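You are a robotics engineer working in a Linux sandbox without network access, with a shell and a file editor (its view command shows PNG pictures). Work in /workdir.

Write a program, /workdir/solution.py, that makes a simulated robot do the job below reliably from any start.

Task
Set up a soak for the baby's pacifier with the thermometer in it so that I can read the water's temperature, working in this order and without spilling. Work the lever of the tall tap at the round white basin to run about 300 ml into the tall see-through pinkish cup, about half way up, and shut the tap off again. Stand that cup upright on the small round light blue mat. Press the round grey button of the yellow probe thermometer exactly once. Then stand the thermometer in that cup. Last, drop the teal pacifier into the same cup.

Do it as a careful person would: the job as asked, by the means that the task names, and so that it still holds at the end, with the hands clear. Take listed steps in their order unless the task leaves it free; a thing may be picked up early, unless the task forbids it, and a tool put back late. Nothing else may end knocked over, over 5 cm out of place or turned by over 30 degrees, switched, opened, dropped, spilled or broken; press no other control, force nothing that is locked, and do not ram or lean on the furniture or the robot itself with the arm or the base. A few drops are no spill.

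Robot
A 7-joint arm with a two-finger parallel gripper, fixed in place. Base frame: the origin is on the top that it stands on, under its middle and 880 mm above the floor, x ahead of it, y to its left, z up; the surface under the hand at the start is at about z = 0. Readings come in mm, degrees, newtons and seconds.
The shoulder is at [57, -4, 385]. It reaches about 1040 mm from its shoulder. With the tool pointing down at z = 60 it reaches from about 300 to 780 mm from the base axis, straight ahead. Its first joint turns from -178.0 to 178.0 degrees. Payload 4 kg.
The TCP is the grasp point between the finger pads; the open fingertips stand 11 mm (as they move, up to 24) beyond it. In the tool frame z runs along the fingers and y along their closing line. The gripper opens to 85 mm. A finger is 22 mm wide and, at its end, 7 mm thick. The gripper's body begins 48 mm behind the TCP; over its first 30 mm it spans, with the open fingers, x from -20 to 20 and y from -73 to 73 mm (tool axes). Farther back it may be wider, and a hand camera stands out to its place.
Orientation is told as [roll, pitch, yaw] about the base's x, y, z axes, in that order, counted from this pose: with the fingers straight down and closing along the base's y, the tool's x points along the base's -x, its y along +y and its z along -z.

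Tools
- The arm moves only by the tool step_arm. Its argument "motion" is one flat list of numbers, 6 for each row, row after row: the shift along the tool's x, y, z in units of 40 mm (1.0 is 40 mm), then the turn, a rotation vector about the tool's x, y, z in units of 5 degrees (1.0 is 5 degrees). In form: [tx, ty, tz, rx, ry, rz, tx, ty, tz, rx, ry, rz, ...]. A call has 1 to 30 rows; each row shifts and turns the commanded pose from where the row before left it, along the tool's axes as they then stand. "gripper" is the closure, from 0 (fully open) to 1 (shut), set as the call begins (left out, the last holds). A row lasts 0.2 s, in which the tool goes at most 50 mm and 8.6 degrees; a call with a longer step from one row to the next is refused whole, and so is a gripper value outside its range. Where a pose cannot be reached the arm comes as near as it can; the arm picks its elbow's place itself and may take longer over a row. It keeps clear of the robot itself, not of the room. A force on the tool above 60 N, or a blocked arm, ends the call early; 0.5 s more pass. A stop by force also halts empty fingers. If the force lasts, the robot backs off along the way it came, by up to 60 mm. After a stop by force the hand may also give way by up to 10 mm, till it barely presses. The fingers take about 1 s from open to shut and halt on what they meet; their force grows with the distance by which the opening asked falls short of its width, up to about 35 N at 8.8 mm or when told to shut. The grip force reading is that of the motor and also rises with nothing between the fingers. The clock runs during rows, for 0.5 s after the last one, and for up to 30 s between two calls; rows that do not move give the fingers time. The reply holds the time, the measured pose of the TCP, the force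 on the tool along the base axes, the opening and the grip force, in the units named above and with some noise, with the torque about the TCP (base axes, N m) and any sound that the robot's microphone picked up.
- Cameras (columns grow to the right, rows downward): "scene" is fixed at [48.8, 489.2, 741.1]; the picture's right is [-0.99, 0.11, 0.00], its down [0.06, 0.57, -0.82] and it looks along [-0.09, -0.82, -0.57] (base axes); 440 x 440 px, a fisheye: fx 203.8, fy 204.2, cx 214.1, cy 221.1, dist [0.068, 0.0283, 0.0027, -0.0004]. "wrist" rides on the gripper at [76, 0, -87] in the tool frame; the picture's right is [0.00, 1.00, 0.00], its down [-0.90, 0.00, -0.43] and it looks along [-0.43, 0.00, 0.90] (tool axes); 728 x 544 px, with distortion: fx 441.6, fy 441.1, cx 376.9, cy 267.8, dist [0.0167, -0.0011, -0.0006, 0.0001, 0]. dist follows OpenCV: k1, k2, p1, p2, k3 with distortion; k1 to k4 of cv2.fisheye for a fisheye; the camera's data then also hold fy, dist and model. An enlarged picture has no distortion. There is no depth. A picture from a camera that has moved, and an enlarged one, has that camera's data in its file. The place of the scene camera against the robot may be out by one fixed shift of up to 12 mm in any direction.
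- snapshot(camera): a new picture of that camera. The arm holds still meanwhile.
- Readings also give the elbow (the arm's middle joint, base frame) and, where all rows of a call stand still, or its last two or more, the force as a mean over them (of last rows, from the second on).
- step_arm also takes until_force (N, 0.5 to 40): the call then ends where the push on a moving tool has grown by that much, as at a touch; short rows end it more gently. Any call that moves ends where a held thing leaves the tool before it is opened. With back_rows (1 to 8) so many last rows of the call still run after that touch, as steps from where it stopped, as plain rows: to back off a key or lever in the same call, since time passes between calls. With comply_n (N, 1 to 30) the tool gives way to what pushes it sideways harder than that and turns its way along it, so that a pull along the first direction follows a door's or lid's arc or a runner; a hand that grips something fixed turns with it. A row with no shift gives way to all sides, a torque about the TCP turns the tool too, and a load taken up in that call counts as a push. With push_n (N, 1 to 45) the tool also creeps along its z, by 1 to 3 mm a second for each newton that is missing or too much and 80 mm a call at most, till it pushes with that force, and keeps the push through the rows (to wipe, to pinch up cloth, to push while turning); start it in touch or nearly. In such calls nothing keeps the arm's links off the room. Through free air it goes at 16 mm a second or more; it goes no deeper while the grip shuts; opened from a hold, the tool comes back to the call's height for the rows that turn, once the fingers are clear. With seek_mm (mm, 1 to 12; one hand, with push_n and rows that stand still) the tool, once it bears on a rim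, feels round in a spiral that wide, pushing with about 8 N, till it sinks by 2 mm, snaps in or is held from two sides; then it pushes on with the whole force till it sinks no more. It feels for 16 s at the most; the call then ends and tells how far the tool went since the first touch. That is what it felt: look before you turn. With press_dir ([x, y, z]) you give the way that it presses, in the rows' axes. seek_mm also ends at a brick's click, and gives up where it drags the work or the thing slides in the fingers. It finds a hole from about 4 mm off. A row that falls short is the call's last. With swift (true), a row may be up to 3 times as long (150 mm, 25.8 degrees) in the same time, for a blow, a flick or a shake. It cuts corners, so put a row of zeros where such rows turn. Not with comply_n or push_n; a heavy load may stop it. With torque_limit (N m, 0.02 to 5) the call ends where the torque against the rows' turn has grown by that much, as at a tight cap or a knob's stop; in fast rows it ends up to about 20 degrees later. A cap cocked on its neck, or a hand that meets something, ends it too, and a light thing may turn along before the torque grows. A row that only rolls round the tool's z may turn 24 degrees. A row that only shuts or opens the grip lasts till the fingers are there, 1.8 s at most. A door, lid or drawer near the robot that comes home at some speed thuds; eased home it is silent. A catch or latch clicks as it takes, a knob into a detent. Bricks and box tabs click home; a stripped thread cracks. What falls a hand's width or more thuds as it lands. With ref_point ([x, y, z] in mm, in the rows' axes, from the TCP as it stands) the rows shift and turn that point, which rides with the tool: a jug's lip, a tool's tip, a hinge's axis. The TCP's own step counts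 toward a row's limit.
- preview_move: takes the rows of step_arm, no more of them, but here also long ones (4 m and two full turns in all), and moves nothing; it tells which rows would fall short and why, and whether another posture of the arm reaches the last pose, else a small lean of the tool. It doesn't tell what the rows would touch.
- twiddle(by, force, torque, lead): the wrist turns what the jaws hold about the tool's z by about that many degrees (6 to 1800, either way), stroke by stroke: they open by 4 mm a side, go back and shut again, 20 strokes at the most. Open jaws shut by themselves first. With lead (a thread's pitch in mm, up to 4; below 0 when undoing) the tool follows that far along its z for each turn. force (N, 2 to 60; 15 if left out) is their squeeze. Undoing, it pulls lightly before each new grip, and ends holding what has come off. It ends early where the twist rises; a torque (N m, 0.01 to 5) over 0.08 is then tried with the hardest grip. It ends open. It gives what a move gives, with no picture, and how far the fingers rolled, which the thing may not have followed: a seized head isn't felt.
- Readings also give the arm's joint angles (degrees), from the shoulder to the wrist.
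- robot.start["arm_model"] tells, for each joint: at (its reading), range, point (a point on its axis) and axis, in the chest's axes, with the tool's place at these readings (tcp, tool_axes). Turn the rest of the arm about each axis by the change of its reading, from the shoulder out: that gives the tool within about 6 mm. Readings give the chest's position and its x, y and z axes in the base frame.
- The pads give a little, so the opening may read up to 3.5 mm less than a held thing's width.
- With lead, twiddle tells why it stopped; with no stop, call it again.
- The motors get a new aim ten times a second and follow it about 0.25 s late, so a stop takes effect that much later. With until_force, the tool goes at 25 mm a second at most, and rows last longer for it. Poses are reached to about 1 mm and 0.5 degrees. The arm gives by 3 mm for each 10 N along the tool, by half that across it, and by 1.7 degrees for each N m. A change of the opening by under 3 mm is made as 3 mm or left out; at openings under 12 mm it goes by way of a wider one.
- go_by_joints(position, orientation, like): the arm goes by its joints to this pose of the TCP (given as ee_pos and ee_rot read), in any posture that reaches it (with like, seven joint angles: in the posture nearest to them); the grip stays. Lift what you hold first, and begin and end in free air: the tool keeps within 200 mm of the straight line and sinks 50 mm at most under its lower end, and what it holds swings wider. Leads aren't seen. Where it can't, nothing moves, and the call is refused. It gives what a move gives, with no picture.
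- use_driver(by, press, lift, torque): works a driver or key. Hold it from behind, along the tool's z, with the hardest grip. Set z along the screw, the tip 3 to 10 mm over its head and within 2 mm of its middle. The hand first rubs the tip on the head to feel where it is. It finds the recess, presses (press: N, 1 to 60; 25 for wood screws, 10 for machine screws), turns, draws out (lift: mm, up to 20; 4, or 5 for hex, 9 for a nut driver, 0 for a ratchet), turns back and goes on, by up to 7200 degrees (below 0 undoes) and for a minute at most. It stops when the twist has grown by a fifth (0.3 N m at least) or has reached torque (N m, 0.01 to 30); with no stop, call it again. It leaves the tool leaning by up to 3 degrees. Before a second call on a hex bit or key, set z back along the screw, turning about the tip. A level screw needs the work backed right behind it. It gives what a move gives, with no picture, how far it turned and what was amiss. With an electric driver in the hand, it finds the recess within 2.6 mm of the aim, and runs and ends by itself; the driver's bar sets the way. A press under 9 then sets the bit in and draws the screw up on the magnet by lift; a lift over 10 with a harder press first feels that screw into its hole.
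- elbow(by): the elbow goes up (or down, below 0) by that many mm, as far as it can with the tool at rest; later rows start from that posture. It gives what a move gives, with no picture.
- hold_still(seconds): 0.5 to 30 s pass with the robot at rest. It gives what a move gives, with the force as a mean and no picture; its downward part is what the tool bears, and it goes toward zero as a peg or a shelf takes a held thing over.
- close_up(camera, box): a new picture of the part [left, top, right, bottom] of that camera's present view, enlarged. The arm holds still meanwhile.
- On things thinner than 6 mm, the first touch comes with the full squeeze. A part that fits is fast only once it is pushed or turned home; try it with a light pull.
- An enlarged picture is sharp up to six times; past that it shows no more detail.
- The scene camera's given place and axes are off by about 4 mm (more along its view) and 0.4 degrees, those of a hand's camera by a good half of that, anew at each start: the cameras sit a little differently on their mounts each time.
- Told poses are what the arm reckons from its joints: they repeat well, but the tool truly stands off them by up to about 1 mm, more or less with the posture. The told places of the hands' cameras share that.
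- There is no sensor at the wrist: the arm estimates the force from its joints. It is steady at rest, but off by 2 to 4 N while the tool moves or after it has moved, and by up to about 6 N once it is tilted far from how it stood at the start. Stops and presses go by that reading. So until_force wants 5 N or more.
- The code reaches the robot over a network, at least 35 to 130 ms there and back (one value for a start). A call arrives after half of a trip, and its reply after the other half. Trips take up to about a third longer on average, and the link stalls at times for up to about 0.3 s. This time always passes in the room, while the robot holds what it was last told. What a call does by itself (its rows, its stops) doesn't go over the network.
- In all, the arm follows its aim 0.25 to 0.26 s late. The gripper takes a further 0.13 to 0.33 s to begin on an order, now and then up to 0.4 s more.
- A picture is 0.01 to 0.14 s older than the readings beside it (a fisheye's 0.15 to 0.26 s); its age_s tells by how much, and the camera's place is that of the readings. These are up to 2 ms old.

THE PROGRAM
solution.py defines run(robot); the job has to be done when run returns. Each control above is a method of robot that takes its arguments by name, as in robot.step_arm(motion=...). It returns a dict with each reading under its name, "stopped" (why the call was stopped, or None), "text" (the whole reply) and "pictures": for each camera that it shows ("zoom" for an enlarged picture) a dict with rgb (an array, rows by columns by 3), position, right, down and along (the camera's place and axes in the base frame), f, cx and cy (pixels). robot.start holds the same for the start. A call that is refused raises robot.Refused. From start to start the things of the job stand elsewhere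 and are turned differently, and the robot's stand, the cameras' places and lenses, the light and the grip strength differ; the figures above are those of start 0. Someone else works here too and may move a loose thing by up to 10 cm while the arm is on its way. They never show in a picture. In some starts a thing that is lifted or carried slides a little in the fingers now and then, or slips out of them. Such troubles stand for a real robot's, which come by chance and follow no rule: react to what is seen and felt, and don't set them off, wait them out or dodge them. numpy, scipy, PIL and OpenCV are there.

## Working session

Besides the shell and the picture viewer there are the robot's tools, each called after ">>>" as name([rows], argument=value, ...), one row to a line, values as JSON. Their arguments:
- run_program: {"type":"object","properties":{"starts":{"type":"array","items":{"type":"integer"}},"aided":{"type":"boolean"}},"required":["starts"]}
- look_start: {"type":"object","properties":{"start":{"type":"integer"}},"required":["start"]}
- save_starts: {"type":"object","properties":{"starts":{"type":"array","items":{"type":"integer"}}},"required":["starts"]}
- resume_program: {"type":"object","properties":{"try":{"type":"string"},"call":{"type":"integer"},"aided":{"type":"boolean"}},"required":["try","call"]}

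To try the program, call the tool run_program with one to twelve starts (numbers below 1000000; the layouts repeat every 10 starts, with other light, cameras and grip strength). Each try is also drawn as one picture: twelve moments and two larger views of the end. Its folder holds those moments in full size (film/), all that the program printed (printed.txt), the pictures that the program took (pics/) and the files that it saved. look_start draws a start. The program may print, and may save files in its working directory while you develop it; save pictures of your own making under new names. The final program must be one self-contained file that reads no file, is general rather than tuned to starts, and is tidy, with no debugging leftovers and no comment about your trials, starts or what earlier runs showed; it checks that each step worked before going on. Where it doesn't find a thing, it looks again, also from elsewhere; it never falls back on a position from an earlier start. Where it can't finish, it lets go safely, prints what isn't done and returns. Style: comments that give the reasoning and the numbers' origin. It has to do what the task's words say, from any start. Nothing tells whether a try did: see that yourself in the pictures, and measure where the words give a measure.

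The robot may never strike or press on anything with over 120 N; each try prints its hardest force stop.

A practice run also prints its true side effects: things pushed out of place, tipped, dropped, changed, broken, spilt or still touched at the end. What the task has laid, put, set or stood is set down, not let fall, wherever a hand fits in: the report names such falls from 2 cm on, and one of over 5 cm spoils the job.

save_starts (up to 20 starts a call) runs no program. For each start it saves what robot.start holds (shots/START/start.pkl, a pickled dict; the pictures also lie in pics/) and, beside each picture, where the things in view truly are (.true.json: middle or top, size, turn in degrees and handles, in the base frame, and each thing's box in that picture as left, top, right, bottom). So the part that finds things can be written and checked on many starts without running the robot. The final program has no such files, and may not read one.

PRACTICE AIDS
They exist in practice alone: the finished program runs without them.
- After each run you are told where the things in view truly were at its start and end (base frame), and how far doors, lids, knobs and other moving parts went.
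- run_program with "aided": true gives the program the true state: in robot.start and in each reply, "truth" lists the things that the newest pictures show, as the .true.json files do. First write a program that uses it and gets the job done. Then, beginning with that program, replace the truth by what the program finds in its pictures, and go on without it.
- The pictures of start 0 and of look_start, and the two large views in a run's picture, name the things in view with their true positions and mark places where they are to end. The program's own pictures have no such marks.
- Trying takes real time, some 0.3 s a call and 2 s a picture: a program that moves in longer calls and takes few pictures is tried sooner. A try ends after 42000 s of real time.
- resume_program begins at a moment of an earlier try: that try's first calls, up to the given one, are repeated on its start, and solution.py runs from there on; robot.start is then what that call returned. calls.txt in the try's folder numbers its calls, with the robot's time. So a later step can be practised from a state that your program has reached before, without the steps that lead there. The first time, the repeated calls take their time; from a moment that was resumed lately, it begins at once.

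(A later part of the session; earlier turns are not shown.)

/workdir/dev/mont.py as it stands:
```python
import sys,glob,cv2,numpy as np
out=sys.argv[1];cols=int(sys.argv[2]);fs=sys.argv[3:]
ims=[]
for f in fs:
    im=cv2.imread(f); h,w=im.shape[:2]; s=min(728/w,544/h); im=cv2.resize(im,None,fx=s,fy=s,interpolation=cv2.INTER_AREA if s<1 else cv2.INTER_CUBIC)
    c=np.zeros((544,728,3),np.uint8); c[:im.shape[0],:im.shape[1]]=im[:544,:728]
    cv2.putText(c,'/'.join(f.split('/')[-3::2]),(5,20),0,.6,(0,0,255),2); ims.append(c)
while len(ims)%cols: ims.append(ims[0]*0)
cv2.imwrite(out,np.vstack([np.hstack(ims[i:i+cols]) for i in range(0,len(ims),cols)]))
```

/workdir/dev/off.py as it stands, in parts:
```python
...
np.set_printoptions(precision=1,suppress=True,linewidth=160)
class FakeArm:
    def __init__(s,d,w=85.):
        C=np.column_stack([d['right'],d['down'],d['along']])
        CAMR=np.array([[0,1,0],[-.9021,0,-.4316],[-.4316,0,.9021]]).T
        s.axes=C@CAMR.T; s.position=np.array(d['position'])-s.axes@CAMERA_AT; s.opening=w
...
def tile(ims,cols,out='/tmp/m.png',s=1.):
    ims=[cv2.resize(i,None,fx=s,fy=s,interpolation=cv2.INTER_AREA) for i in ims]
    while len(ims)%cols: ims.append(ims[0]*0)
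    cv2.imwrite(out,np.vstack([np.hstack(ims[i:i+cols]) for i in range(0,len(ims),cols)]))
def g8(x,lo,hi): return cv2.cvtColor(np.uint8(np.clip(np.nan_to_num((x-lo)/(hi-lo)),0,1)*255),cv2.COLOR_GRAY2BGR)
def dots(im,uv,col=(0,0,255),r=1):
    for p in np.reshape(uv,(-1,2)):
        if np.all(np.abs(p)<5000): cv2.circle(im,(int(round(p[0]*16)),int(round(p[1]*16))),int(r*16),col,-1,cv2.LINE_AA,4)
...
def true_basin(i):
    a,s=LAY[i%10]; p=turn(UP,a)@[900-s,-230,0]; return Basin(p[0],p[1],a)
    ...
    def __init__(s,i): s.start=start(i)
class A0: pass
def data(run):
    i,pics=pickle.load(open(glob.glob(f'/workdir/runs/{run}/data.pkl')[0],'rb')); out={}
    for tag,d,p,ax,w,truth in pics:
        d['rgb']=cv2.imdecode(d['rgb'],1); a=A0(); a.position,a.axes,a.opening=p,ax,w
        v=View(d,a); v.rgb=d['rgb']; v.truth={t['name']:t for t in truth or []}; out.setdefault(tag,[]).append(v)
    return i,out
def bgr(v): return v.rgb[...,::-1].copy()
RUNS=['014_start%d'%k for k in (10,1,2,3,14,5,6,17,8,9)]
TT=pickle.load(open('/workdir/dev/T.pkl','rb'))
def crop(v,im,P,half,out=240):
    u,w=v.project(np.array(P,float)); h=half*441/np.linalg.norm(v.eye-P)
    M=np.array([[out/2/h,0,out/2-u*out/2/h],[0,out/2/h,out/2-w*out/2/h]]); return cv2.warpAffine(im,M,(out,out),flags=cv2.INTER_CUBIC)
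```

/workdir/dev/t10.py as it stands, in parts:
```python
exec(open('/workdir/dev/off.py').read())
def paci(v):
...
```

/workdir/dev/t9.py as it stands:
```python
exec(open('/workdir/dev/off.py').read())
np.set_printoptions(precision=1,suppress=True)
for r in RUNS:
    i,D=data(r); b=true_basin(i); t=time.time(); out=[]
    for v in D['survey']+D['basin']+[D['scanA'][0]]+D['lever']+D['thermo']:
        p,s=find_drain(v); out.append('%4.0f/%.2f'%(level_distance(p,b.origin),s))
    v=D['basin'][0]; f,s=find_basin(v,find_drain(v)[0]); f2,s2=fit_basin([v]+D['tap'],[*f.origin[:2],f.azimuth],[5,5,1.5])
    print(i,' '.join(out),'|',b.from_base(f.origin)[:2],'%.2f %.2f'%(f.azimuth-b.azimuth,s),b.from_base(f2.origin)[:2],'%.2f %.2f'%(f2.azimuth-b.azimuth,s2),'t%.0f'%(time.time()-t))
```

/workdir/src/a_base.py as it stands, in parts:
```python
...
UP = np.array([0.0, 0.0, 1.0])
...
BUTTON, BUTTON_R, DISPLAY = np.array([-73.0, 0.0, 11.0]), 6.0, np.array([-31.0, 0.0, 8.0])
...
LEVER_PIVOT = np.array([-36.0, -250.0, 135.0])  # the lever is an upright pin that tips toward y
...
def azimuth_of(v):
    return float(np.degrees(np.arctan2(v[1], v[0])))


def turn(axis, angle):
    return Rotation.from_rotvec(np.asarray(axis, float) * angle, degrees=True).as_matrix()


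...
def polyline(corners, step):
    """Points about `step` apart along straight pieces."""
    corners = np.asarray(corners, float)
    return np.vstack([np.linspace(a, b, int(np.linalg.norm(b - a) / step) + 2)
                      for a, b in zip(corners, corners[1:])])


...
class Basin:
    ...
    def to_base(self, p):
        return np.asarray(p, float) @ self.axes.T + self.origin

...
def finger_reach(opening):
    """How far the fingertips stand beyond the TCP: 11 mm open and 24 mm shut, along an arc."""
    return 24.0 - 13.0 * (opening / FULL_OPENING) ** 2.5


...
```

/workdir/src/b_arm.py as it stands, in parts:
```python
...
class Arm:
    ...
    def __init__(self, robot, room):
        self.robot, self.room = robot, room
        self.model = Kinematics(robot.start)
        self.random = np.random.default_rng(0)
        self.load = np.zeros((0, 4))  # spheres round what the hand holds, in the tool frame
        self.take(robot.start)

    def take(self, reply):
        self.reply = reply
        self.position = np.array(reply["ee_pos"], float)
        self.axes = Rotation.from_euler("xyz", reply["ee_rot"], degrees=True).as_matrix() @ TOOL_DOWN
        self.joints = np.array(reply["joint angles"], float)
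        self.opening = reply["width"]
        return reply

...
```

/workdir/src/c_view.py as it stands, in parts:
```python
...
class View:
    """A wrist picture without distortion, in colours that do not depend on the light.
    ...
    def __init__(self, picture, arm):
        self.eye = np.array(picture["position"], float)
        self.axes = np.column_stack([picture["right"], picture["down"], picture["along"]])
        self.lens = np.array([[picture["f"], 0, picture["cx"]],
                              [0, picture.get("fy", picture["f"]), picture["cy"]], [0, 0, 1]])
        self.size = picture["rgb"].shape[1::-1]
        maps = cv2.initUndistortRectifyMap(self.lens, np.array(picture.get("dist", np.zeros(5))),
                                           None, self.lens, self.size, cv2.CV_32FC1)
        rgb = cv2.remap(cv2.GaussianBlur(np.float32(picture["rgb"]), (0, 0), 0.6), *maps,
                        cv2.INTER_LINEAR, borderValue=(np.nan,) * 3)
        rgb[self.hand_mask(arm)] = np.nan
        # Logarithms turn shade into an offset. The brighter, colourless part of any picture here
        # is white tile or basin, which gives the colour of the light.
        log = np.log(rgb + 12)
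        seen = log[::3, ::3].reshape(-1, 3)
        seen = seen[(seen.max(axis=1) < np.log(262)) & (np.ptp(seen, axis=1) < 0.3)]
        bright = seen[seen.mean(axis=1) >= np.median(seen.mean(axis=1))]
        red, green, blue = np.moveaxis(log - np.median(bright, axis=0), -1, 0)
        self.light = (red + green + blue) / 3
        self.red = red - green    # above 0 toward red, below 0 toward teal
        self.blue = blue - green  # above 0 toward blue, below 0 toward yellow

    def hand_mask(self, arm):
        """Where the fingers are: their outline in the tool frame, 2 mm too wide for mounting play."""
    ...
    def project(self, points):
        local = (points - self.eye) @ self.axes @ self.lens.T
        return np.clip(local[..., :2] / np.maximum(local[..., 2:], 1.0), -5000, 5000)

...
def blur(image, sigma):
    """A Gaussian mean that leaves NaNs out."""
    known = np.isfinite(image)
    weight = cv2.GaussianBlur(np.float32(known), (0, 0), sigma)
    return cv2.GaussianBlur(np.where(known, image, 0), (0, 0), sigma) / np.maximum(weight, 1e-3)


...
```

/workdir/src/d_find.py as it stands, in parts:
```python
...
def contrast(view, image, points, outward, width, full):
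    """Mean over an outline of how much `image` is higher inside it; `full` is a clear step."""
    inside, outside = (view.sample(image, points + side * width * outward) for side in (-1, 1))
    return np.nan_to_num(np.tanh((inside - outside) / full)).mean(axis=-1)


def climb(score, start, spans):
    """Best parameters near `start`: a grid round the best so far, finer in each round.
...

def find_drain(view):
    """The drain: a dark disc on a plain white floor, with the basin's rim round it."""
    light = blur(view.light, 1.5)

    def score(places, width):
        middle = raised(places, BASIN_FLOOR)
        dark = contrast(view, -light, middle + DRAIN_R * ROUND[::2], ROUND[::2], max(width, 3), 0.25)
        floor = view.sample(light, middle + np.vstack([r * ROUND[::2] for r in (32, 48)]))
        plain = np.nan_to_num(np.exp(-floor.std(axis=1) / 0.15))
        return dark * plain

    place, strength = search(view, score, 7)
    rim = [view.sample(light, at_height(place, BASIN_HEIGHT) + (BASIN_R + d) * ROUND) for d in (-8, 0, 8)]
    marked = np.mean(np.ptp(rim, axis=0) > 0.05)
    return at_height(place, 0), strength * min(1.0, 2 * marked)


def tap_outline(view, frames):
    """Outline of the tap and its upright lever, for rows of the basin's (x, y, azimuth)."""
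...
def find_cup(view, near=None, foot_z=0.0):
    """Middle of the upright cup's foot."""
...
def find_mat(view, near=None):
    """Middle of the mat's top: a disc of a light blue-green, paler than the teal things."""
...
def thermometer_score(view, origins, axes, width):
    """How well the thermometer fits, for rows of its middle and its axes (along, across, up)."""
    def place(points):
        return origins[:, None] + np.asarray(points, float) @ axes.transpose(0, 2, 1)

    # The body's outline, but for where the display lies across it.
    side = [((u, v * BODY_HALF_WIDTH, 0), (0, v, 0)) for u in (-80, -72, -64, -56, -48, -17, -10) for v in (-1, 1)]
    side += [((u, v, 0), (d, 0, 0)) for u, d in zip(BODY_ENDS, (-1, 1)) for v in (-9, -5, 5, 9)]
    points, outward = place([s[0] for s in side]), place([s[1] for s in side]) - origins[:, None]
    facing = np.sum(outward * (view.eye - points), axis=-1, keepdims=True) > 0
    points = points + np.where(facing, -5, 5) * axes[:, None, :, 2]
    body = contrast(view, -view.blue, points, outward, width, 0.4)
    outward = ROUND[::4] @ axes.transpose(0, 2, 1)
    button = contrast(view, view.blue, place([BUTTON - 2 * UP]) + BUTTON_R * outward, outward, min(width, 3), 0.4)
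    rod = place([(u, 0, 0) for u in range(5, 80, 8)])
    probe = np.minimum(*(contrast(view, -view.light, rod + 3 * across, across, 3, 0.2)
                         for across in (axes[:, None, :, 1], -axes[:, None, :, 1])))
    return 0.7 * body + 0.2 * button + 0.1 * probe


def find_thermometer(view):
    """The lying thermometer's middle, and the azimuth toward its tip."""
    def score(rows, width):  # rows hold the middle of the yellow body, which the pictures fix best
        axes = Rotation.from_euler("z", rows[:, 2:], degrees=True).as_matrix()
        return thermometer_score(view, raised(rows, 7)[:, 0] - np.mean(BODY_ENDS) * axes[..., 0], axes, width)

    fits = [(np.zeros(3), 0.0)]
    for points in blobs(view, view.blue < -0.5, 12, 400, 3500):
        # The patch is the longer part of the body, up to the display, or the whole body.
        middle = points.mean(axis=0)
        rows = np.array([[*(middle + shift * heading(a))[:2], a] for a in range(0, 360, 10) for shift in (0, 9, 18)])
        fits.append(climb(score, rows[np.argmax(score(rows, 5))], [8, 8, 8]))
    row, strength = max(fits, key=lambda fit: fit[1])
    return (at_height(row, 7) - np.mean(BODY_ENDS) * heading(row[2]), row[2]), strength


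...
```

```bash
cd /workdir; python3 - <<'E'
s=open('src/d_find.py').read()
s=s.replace('''def find_drain(view):''','''def camera_shift(view, arm):
    """How far the camera sits from its told place (tool frame), by where the open fingers show."""
    half, tip = arm.opening / 2, finger_reach(arm.opening)
    edges = [((11, half + 1, tip), (11, half + 6, tip), (0, 0, 1)),  # from, to, outward
             ((10, half, tip), (-10, half, tip), (0, -0.7, 0.7)),
             ((-11, half, tip - 2), (-11, half, tip - 30), (0, -1, 0)),
             ((11, half + 7, tip - 2), (11, half + 7, tip - 12), (0, 1, 0))]
    points = np.vstack([np.linspace(a, b, 8) for a, b, _ in edges])
    outward = np.repeat([edge[2] for edge in edges], 8, axis=0)
    points, outward = (np.vstack([v, v * [1, -1, 1]]) for v in (points, outward))

    def score(shifts, width):
        seen = arm.position + (points - shifts[:, None]) @ arm.axes.T
        return contrast(view, -view.unmasked, seen, outward @ arm.axes.T, width / 2, 0.8)

    return climb(score, np.zeros(3), [4, 4, 4])


def find_drain(view):''')
s=s.replace("contrast(view, -view.blue, points, outward, width, 0.4)","contrast(view, view.yellow, points, outward, width, 0.3)")
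s=s.replace("contrast(view, view.blue, place([BUTTON - 2 * UP]) + BUTTON_R * outward, outward, min(width, 3), 0.4)","contrast(view, -view.yellow, place([BUTTON - 2 * UP]) + BUTTON_R * outward, outward, min(width, 3), 0.3)")
s=s.replace("view.blue < -0.5, 12","view.yellow > 0.35, 12")
open('src/d_find.py','w').write(s)
s=open('src/c_view.py').read()
s=s.replace('''        rgb[self.hand_mask(arm)] = np.nan
''','''        self.unmasked = np.log(rgb.mean(axis=2) + 12)
        rgb[self.hand_mask(arm)] = np.nan
''')
s=s.replace('''below 0 toward yellow
''','''below 0 toward yellow
        self.yellow = -self.blue - np.maximum(self.red, 0)  # leaves out wood and the brown floor
''')
s=s.replace('''np.array(picture["position"], float)
''','''picture["position"] + arm.axes @ arm.camera_shift
''')
open('src/c_view.py','w').write(s)
s=open('src/b_arm.py').read()
s=s.replace('''        self.take(robot.start)
''','''        self.camera_shift = np.zeros(3)
        self.take(robot.start)
''')
open('src/b_arm.py','w').write(s)
s=open('dev/off.py').read()
s=s.replace("class FakeArm:","class FakeArm:\n    camera_shift=np.zeros(3)").replace("class A0: pass","class A0: camera_shift=np.zeros(3)")
s=s.replace("v=View(d,a); v.rgb","""
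        if CAL[0] and not out: A0.camera_shift=np.zeros(3); A0.camera_shift=camera_shift(View(d,a),a)[0]
        v=View(d,a); v.arm=a; v.rgb""").replace("def data(run):","CAL=[False]\ndef data(run):")
open('dev/off.py','w').write(s)
E
cat > dev/t11.py <<'E'
exec(open('/workdir/dev/off.py').read())
ims=[]
for r in RUNS:
    i,D=data(r); T=TT[i%10]; out=[]
    for v in (D['survey'][0],D['scanB'][0],D['mat'][0]):
        sh,s=camera_shift(v,v.arm); out.append('%s %.2f'%(sh,s))
    v=D['mat'][0]; e0=find_mat(v)[0]-T['drip mat']; v.eye=v.eye+v.arm.axes@sh; e1=find_mat(v)[0]-T['drip mat']
    print(i,' '.join(out),(e0*[1,1,0])@v.arm.axes,(e1*[1,1,0])@v.arm.axes)
    if len(ims)<4:
        im=g8(v.unmasked,2.5,5.5); im=cv2.resize(im[320:540,130:290],None,fx=4,fy=4,interpolation=cv2.INTER_CUBIC); a=v.arm; h=a.opening/2
        P=np.vstack([np.linspace(p,q,12) for p,q in (((11,-h,11),(11,-h-7,11)),((11,-h,11),(-11,-h,11)),((-11,-h,11),(-11,-h,-26)),((11,-h-7,11),(11,-h-7,-26)))])
        dots(im,(v.project(a.position+P@a.axes.T)-[130,320]+.5)*4-.5,r=1.5); ims.append(im)
tile(ims,4,s=.8)
E
python3 dev/t11.py
```

```text
10 [-1.8  0.2  1.7] 0.55 [ 3.2  2.7 -1.5] 0.56 [-0.7  0.7  3.4] 0.67 [ 0.8 -0.4  0.6] [1.5 0.5 1. ]
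1 [ 3.7  0.2 -3.5] 0.52 [ 5.2  0.  -2.7] 0.53 [ 1.3 -2.   2.6] 0.65 [-0.9  0.4 -0.4] [ 0.9 -1.9  0.4]
2 [ 6.9 -0.8 -0.1] 0.56 [ 3.  -0.7  3.9] 0.43 [6.1 1.3 0. ] 0.56 [-3.2 -0.4 -2.3] [1.3 0.8 0.9]
3 [-0.8  0.4  1.7] 0.50 [ 2.   2.  -1.7] 0.49 [-1.2 -0.4  3.7] 0.69 [0.8 1.8 0.6] [1.6 1.7 1.1]
14 [ 3.2  0.4 -3.3] 0.51 [ 1.7 -2.   1.2] 0.43 [ 4.  -1.7 -0.2] 0.64 [-0.5  2.1 -0.2] [2.8 0.5 1.2]
5 [2.5 0.3 2. ] 0.46 [ 2.5  0.  -0.6] 0.45 [ 1.6 -0.2  0.2] 0.62 [-0.4 -0.1 -0.3] [ 0.8 -0.2  0.6]
6 [ 0.4  0.9 -2.2] 0.54 [ 4.1  3.4 -6. ] 0.54 [ 0.7  1.7 -1.2] 0.60 [ 2.3 -2.1  1. ] [ 2.2 -0.4  1. ]
17 [-3.   1.3  0.4] 0.37 [ 4.   4.9 -4.8] 0.54 [0.  2.7 1. ] 0.64 [ 0.4 -3.3  0.3] [ 0.7 -0.8  0.5]
8 [ 1.8 -3.3 -2.1] 0.52 [ 4.4 -0.5 -1.1] 0.44 [ 2.8  0.  -0.3] 0.65 [ 0.2 -0.   0.1] [2.2 0.3 1.6]
9 [-1.7 -1.1  0.6] 0.61 [ 3.5  3.2 -1.6] 0.57 [-0.9  1.1  3.1] 0.70 [-0.2 -0.6 -0.1] [0.1 0.5 0.1]
```

View /tmp/m.png

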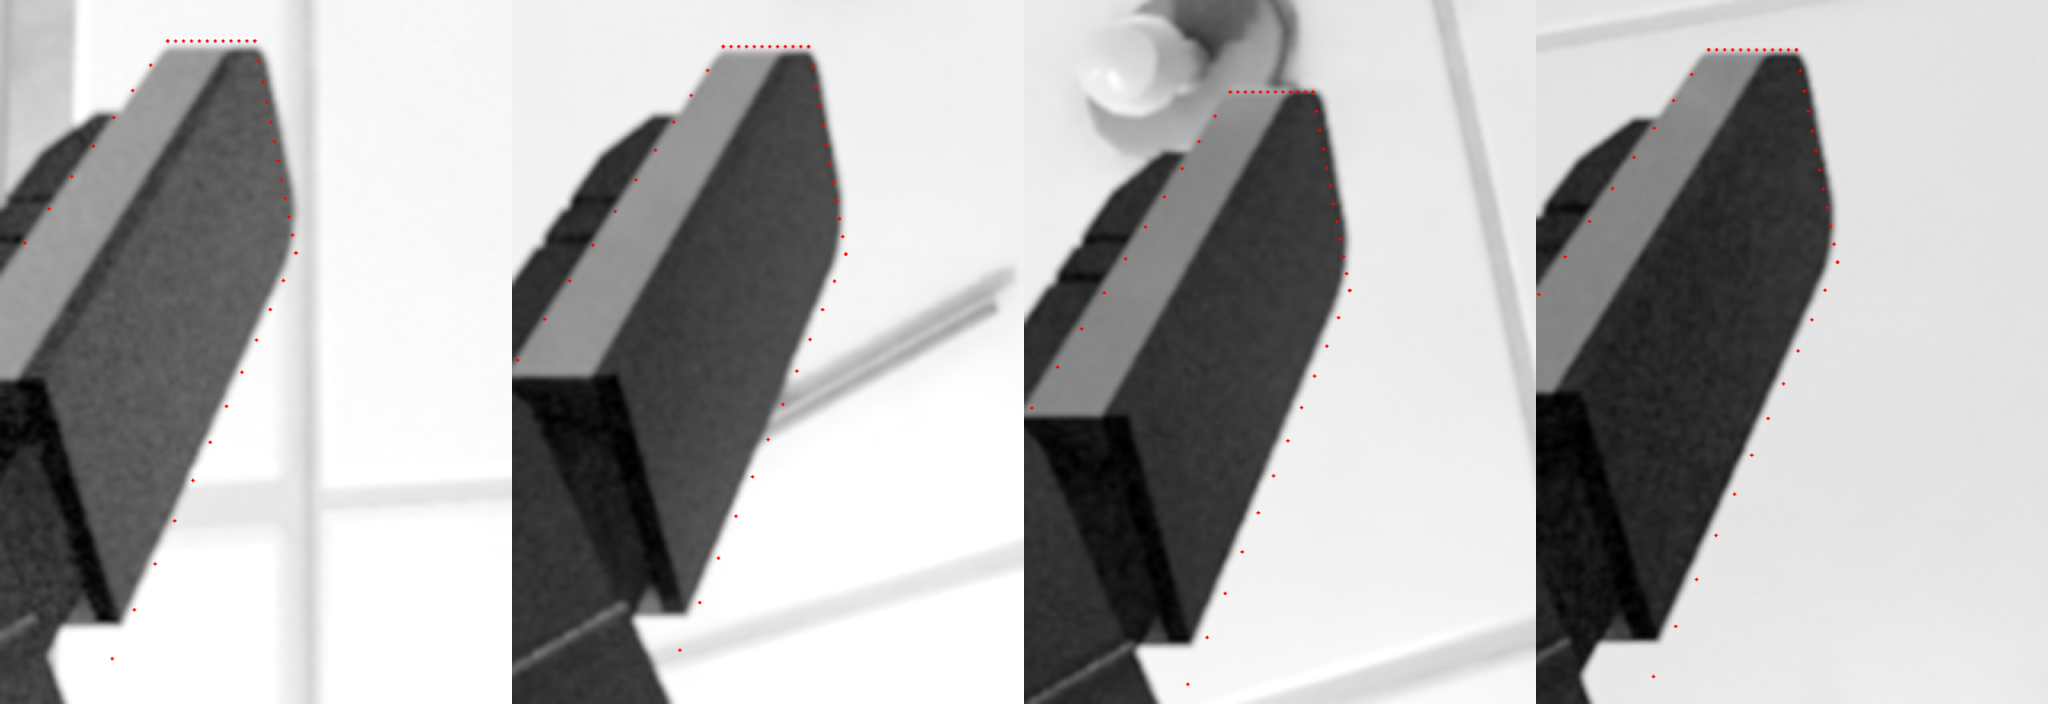

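```bash
cd /workdir; python3 - <<'E'
s=open('src/d_find.py').read()
a=s.index('def camera_shift'); b=s.index('def find_drain')
s=s[:a]+'''def camera_shift(views, arm):
    """How far the camera sits from its told place (tool frame), by where the open fingers show.

    The last view is from the arm's present pose. The brightest of all leaves only the fingers dark.
    """
    dark = -np.fmax.reduce([view.unmasked for view in views])
    half, tip = arm.opening / 2, finger_reach(arm.opening)
    edges = [((10.3, half + 1.5, tip), (10.3, half + 6, tip), (0.8, 0, 0.6)),  # from, to, outward
             ((8, half, tip), (-5, half, tip), (0, -1, 0)),
             ((-9.3, half, tip - 5), (-9.3, half, tip - 30), (0, -1, 0))]
    points = np.vstack([np.linspace(a, b, 10) for a, b, _ in edges])
    outward = np.repeat([edge[2] for edge in edges], 10, axis=0)
    points, outward = (np.vstack([v, v * [1, -1, 1]]) for v in (points, outward))

    def score(shifts, width):
        seen = arm.position + (points - shifts[:, None]) @ arm.axes.T
        return contrast(views[-1], dark, seen, outward @ arm.axes.T, width / 3, 1.0)

    return climb(score, np.zeros(3), [6, 6, 6])


'''+s[b:]
open('src/d_find.py','w').write(s)
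E
cat > dev/t11.py <<'E'
exec(open('/workdir/dev/off.py').read())
E=[]
for r in RUNS:
    i,D=data(r); T=TT[i%10]; out=[]
    for vs in (D['survey']+D['basin'],D['scanB'],D['survey']+D['basin']+D['scanB']+D['scanA']):
        sh,s=camera_shift(vs,vs[-1].arm); out.append('%s %.2f'%(sh,s))
    v=D['mat'][0]; e0=find_mat(v)[0]-T['drip mat']; v.eye=v.eye+v.arm.axes@sh; e1=find_mat(v)[0]-T['drip mat']
    v=D['cup'][0]; c0=find_cup(v)[0]-T['measuring cup']; v.eye=v.eye+v.arm.axes@sh; c1=find_cup(v)[0]-T['measuring cup']
    R=turn(UP,azimuth_of(v.arm.axes[:,0]))
    print(i,' '.join(out),(e0@R)[:2],(e1@R)[:2],(c0@R)[:2],(c1@R)[:2]); E.append(np.r_[sh,(e0@R)[:2],(e1@R)[:2],(c0@R)[:2],(c1@R)[:2]])
print(np.mean(E,0),np.std(E,0))
E
python3 dev/t11.py
```

```text
10 [0.  0.  1.9] 0.83 [0.7 0.4 1.7] 0.71 [0.4 0.5 1.7] 0.86 [1.  0.3] [ 2.1 -0.3] [1.3 0.8] [2.3 0.1]
1 [ 1.3 -1.1  0.2] 0.79 [ 2.1 -2.2  0.4] 0.73 [ 2.2 -0.7  0.2] 0.84 [-1. -0.] [ 1.3 -0.2] [-0.3 -0.3] [2.  0.4]
2 [ 6.3  0.9 -1.7] 0.86 [ 6.5  1.3 -1.6] 0.76 [ 6.8  0.9 -1.4] 0.87 [-3.6  1.8] [ 1.3 -1.2] [-3.1  0.5] [ 3.1 -0.8]
3 [-1.1 -0.4  2. ] 0.84 [-1.   0.   2.3] 0.81 [-0.7 -0.9  2.7] 0.86 [ 0.5 -2. ] [ 1.4 -1.7] [ 1.3 -1.7] [ 1.8 -0.6]
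14 [ 3.4 -1.9 -1.8] 0.84 [ 3.1 -1.6 -2. ] 0.74 [ 3.7 -1.1 -1.7] 0.85 [-0.5 -2.1] [ 2.3 -1.4] [-0.4 -1.3] [ 2.4 -0.1]
5 [ 2.6 -0.6 -1.9] 0.78 [ 2.1 -0.2 -1.4] 0.70 [ 2.6 -0.7 -0.9] 0.81 [-0.5  0.3] [1.6 0.1] [-0.8 -0.2] [1.2 0.6]
6 [ 0.8  1.7 -3.4] 0.79 [ 1.4  1.3 -2.6] 0.69 [ 0.8  1.4 -3.2] 0.82 [2.9 1.5] [1.7 0.4] [3.2 2.9] [2.6 1.7]
17 [ 0.   2.8 -0.3] 0.84 [1.1 2.3 0.2] 0.65 [ 0.9  2.6 -0.8] 0.84 [1.6 2.9] [1.1 0.2] [0.9 3.1] [1.7 0.5]
8 [ 3.4 -1.2 -1.6] 0.83 [ 3.9 -1.  -1.8] 0.80 [ 3.5 -0.8 -1.2] 0.86 [ 0.3 -0. ] [3.2 0.5] [0.4 0.5] [2.9 1.3]
9 [-0.   1.1  1.4] 0.88 [0.3 1.2 2.4] 0.75 [0.4 1.2 1.4] 0.89 [0.  0.6] [ 0.4 -0.7] [1.2 1.1] [ 2.  -0.2]
[ 2.1  0.2 -0.3  0.1  0.3  1.6 -0.4  0.4  0.6  2.2  0.3] [2.1 1.2 1.7 1.6 1.5 0.7 0.7 1.6 1.5 0.5 0.7]
```

```bash
cd /workdir; python3 - <<'E'
s=open('src/d_find.py').read()
s=s.replace("((10.3, half + 1.5, tip), (10.3, half + 6, tip), (0.8, 0, 0.6))","((8.3, half + 1.5, tip), (8.3, half + 6, tip), (0.8, 0, 0.6))").replace("((8, half, tip), (-5, half, tip)","((6, half, tip), (-7, half, tip)").replace("((-9.3, half, tip - 5), (-9.3, half, tip - 30)","((-11.3, half, tip - 5), (-11.3, half, tip - 30)")
open('src/d_find.py','w').write(s)
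s=open('dev/off.py').read()
s=s.replace("        if CAL[0] and not out: A0.camera_shift=np.zeros(3); A0.camera_shift=camera_shift(View(d,a),a)[0]\n","")
s=s.replace("    return i,out\n","""    if CAL[0]:
        vs=out['survey']+out['basin']+out['scanB'][:1]; sh=camera_shift(vs,vs[-1].arm)[0]
        for v in sum(out.values(),[]): v.eye=v.eye+v.arm.axes@sh
    return i,out
""").replace("CAL=[False]","CAL=[True]")
open('dev/off.py','w').write(s)
E
python3 dev/t9.py | cut -d'|' -f2; cat > dev/t12.py <<'E'
exec(open('/workdir/dev/off.py').read())
ims=[]
for r in RUNS[2:4]:
    i,D=data(r); b=true_basin(i)
    for tag,P,h in (('basin',[0,-160,260],190),('tap',[0,-160,280],170),('lever',LEVER_PIVOT+[10,0,45],70)):
        v=D[tag][0]; P=b.to_base(P); im=crop(v,g8(v.light,-1.5,.1),P,h,640); pts,_=tap_outline(v,np.array([[*b.origin[:2],b.azimuth]]))
        k=320/(h*441/np.linalg.norm(v.eye-P)); dots(im,(v.project(pts)-v.project(P))*k+320,r=1.5); ims.append(im)
tile(ims,3)
E
python3 dev/t12.py
```

```text
 [ 4.2 -3.3] 0.12 0.77 [ 3.4 -4.6] 0.22 0.68 t1
 [-1.5  1.9] 1.56 0.63 [-0.5  2.7] 0.46 0.58 t1
 [ 0.4 -2.3] 0.05 0.79 [ 2.6 -2.7] -0.51 0.80 t1
 [-2.6 -1.4] 1.35 0.67 [-1.9  0.3] 0.24 0.66 t1
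 [ 0.5 -3.4] 0.02 0.79 [ 2.6 -3.9] -0.53 0.79 t1
 [-5.1  1.8] 1.56 0.59 [-1.5  2.2] 0.77 0.68 t1
 [-0.2  1.5] 1.26 0.65 [0.2 2.3] 0.27 0.58 t1
 [-1.6 -0.9] 1.00 0.66 [ 1.6 -1.8] 0.05 0.68 t1
 [ 4.  -2.9] -0.04 0.73 [ 3.8 -3.9] -0.04 0.72 t1
 [-0.5 -1.8] 0.44 0.81 [ 1.8 -2.7] -0.15 0.79 t1
```

View /tmp/m.png

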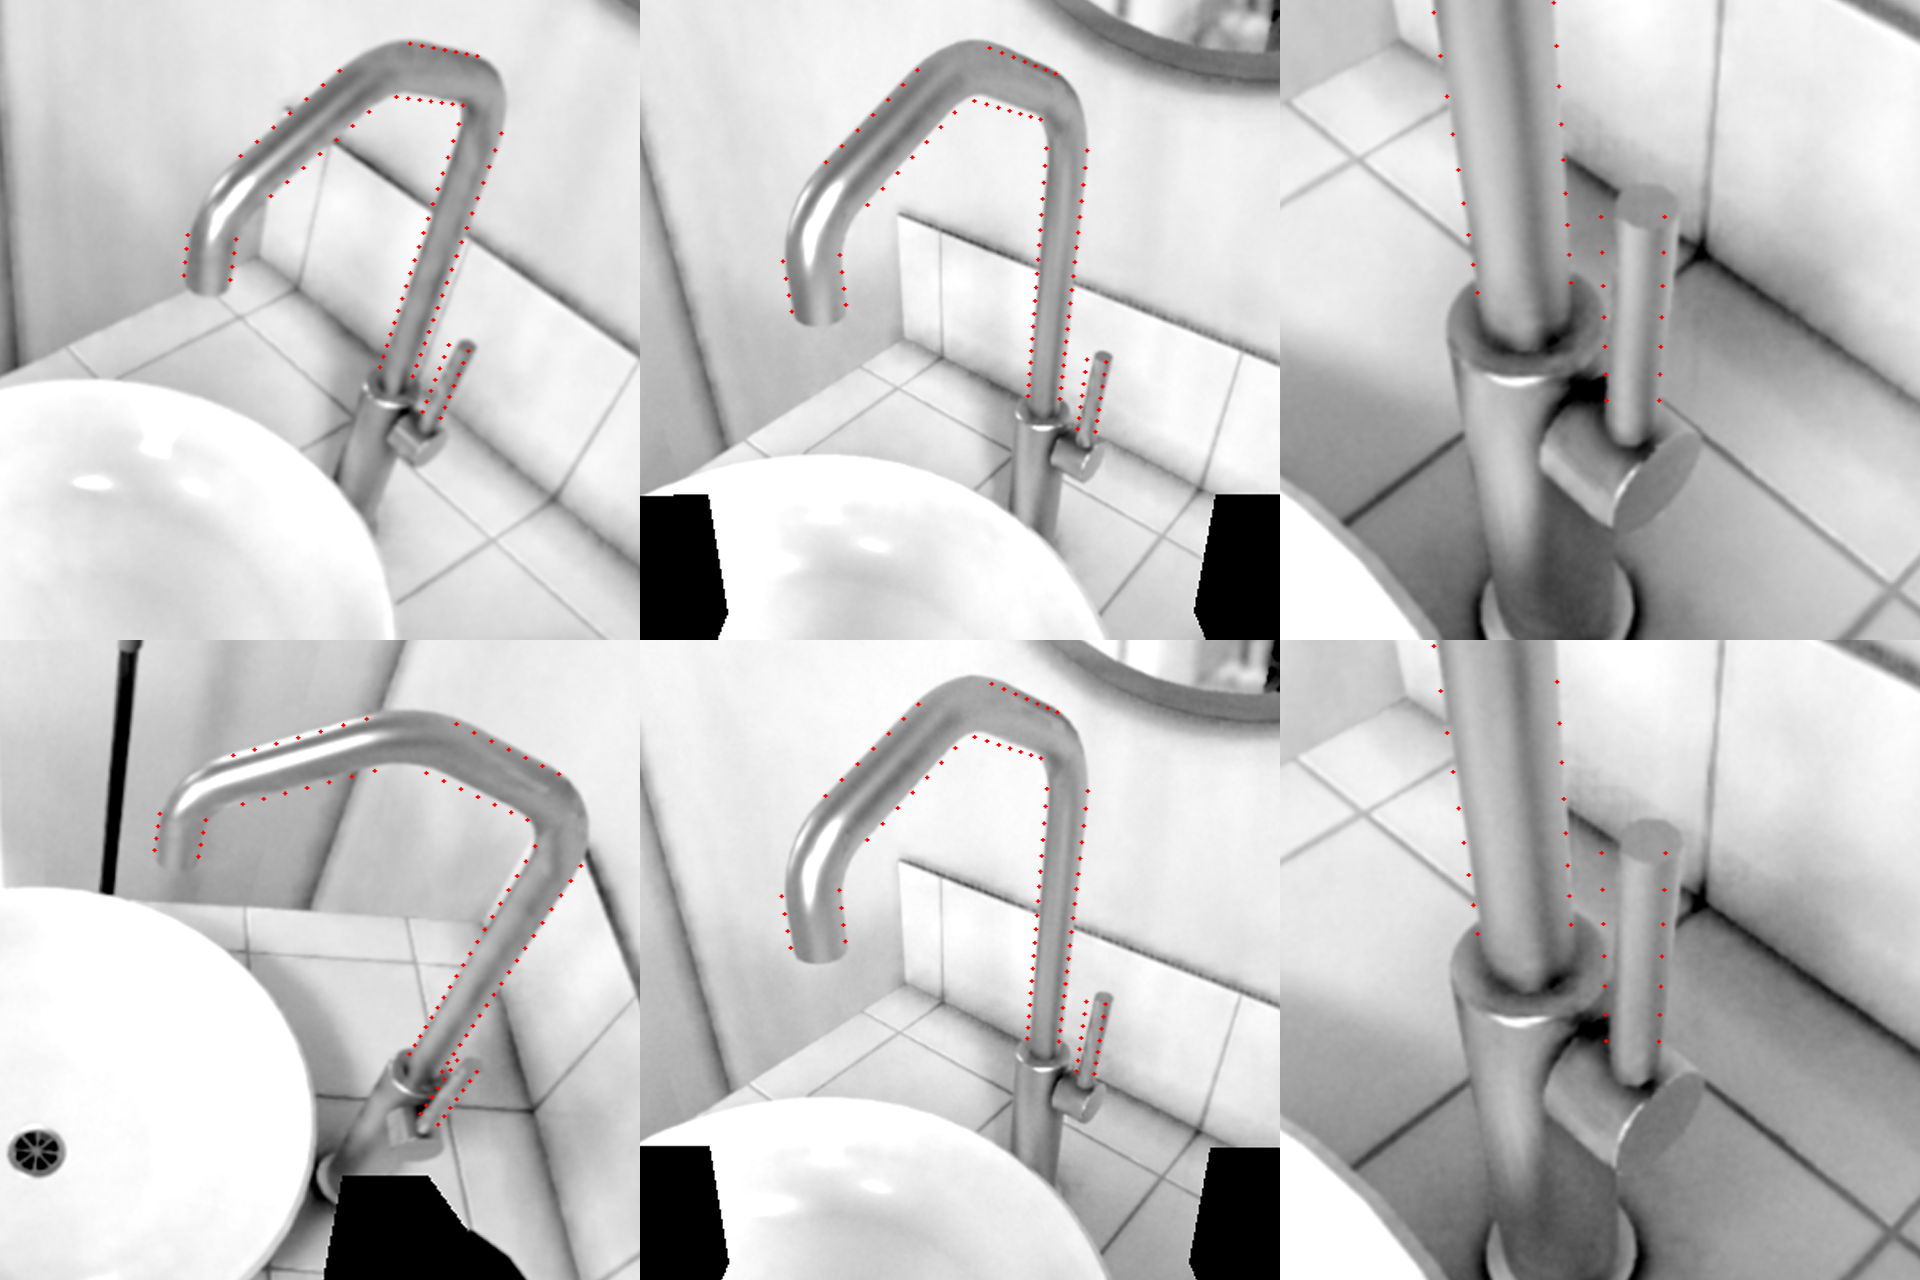

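```bash
cd /workdir; cat > dev/t13.py <<'E'
exec(open('/workdir/dev/off.py').read())
from scipy.optimize import minimize
V=[]
for r in RUNS:
    i,D=data(r); b=true_basin(i)
    for tag in ('survey','basin','tap','lever','scanB'):
        v=D[tag][-1 if tag=='survey' else 0]; v.dark=-v.light; v.red=v.blue=v.yellow=v.unmasked=v.rgb=v.light=None; V.append((b,v,tag))
def rod(a,c,r,w,tags):
    s=0
    for b,v,tag in V:
        if tag not in tags: continue
        line=b.to_base(np.linspace(a,c,10)); side=np.cross(line[-1]-line[0],line-v.eye); side/=np.linalg.norm(side,axis=1,keepdims=True); side=np.vstack([side,-side])
        s+=contrast(v,v.dark,np.tile(line,(2,1))+r*side,side,w,.4)
    return s/len(tags)/10
def opt(f,x):
    x=np.array(x,float)
    for w in (3,1.5): 
        r=minimize(lambda p:-f(p,w),x,method='Nelder-Mead',options=dict(initial_simplex=np.vstack([x,x+np.eye(len(x))*w*.7]),xatol=.05,fatol=1e-4)); x=r.x
    return x,-r.fun
T=('basin','tap','lever')
print('lever',opt(lambda p,w:rod((p[0],p[1],160),(p[2],p[3],218),p[4],w,T),[-36,-250,-39,-250,6]))
print('stem',opt(lambda p,w:rod((p[0],p[1],175),(p[2],p[3],340),p[4],w,T),[0,-250,0,-250,11]))
T=('basin','tap')
print('a1',opt(lambda p,w:rod((0,-228,p[0]),(0,-178,p[1]),p[2],w,T),[378,400,11]))
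print('a2',opt(lambda p,w:rod((0,-142,p[0]),(0,-92,p[1]),p[2],w,T),[400,378,11]))
print('spout',opt(lambda p,w:rod((p[0],p[1],352),(p[0],p[1],332),p[2],w,T),[0,-70,11]))
print('drain',opt(lambda p,w:np.mean([contrast(v,v.dark,b.to_base(p[:3])+p[3]*ROUND,ROUND,w,.5) for b,v,tag in V if tag in('survey','basin','scanB')]),[0,0,12,21]))
E
python3 dev/t13.py
```

```text
lever (array([ -17.8, -289.9,  -35.9, -256.2,    5.9]), np.float64(0.3813651204109192))
stem (array([   0.7, -248.7,    0.2, -250. ,   10.3]), np.float64(0.4567159116268158))
a1 (array([379. , 401.8,  10.7]), np.float64(0.7618309259414673))
a2 (array([401.1, 378.5,   9.8]), np.float64(0.6324471235275269))
spout (array([ -3.3, -67.1,  10.4]), np.float64(0.518319845199585))
drain (array([-2.3, -1.7, 12.7, 20.3]), np.float64(0.6147382855415344))
```

```bash
cd /workdir; python3 - <<'E'
s=open('dev/t13.py').read()
s=s[:s.index("T=('basin','tap','lever')")]+'''
T=('basin','tap','lever')
print('lever',opt(lambda p,w:rod((p[0],-250,160),(p[1],-250,215),p[2],w,T),[-36,-39,6]))
T=('basin','tap')
print('spout',opt(lambda p,w:rod((0,p[0],352),(0,p[0],332),p[1],w,T),[-70,11]))
for tags in (('survey',),('basin',),('scanB',),('survey','basin','scanB')):
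  for z in (8,12,16): print(tags,z,opt(lambda p,w:np.mean([contrast(v,v.dark,b.to_base([p[0],p[1],z])+p[2]*ROUND,ROUND,w,.5) for b,v,tag in V if tag in tags]),[0,0,21]))
'''
open('dev/t13.py','w').write(s)
E
python3 dev/t13.py
```

```text
lever (array([-35.6, -37.9,   5.7]), np.float64(0.15120531618595123))
spout (array([-69.7,  10.6]), np.float64(0.493358850479126))
('survey',) 8 (array([ 1.8, -2.3, 19.2]), np.float64(0.5776935815811157))
('survey',) 12 (array([-1.9, -1.1, 18.9]), np.float64(0.5897994637489319))
('survey',) 16 (array([-5.3, -0.3, 19. ]), np.float64(0.5948671102523804))
('basin',) 8 (array([ 2.6,  1.4, 19.4]), np.float64(0.662585437297821))
('basin',) 12 (array([ 1.2,  0.4, 18.3]), np.float64(0.6813663244247437))
('basin',) 16 (array([-0.8,  1.5, 17.8]), np.float64(0.6861528158187866))
('scanB',) 8 (array([ 0.6, -1.2, 21. ]), np.float64(0.6716294288635254))
('scanB',) 12 (array([-2.2, -1.7, 20.8]), np.float64(0.6716083288192749))
('scanB',) 16 (array([-5. , -2.1, 20.7]), np.float64(0.6710297465324402))
('survey', 'basin', 'scanB') 8 (array([ 0.4, -0.7, 20.8]), np.float64(0.6010251641273499))
('survey', 'basin', 'scanB') 12 (array([-2. , -1.7, 20.4]), np.float64(0.6148496270179749))
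('survey', 'basin', 'scanB') 16 (array([-4.7, -1. , 20.2]), np.float64(0.6040536761283875))
```

```bash
cd /workdir; cat > dev/t14.py <<'E'
exec(open('/workdir/dev/off.py').read())
ims=[]
for r in RUNS[:5]:
    i,D=data(r); b=true_basin(i)
    v=D['lever'][0]
    if i==10: print([t for n,t in v.truth.items() if 'tap' in n])
    P=b.to_base(LEVER_PIVOT+[0,0,55])
    for v in (D['lever'][0],D['basin'][0]):
      for im in (g8(v.light,-1.3,0),g8(blur(v.blue,1),-.2,.05)):
        im=crop(v,im,P,55,300); k=150/(55*441/np.linalg.norm(v.eye-P)); dots(im,(v.project(b.to_base(polyline([LEVER_PIVOT,LEVER_PIVOT+89*UP],10)))-v.project(P))*k+150,r=1.5); ims.append(im)
tile([ims[4*a+c] for c in range(4) for a in range(5)],5)
E
python3 dev/t14.py
```

```text
[{'name': 'counter tap', 'centre': [866.0, -480.0, 152.0], 'handles': [[860.0, -480.0, 205.0]], 'moves': 'turns', 'axis': [-1.0, 0.0, 0.0], 'pivot': [870.0, -480.0, 135.0], 'now': 0.0, 'shut_open': [0.0, 45.0]}]
```

View /tmp/m.png

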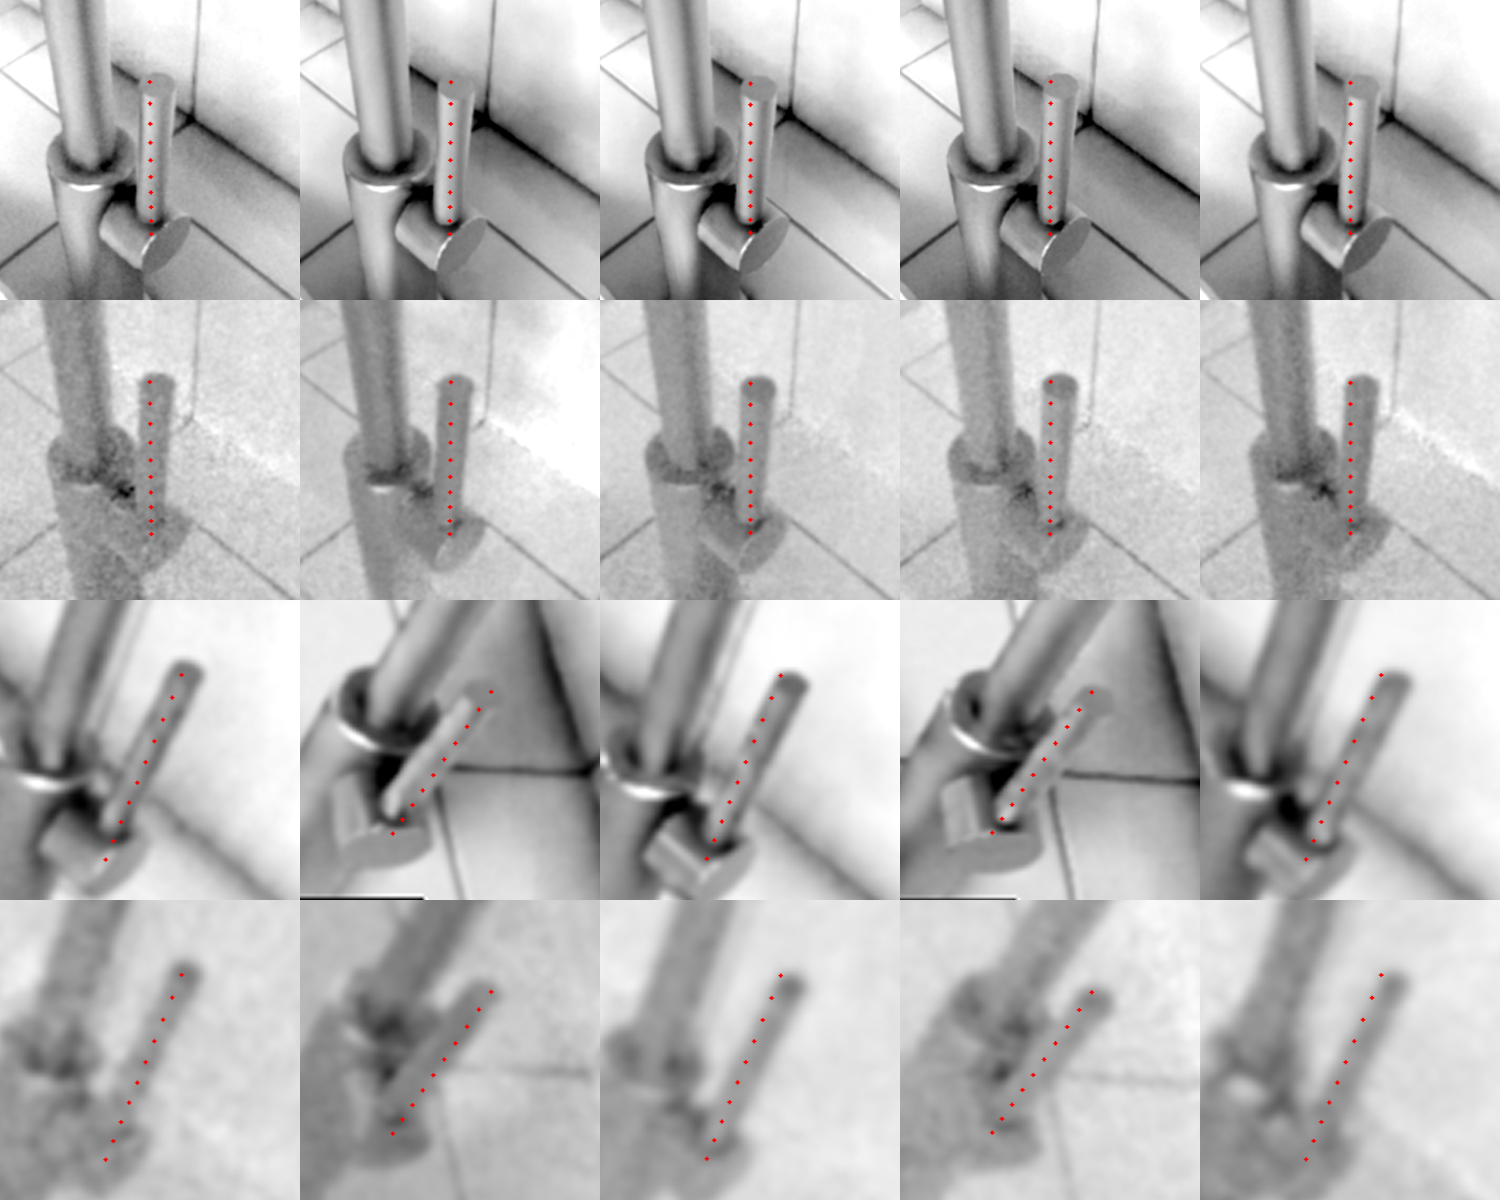

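```bash
cd /workdir; for r in 007 008 009 010 011; do echo $r $(ls runs/${r}_start0/pics/*wrist.png | xargs -n1 basename | cut -c1-3 | tr '\n' ' '); done; python3 dev/mont.py /tmp/m.png 6 $(ls runs/009_start0/pics/*wrist.png runs/010_start0/pics/*wrist.png| tail -18); python3 -c "
import cv2; i=cv2.imread('/tmp/m.png'); cv2.imwrite('/tmp/m.png',cv2.resize(i,None,fx=.45,fy=.45,interpolation=cv2.INTER_AREA))"
```

```text
007 006 008 010 014 016 019 021 024 026
008 030 032 035 037 040 044 047 052 054 058 060 061 065 066 069 070
009 017 020 022 025 027 033 036 041
010 018 020 023 025 027 034 036 041 043 045 048 054 056 059 062 063
011 063 065 069 071 074 076 079 081 084 086 088 093 099 102 103
```

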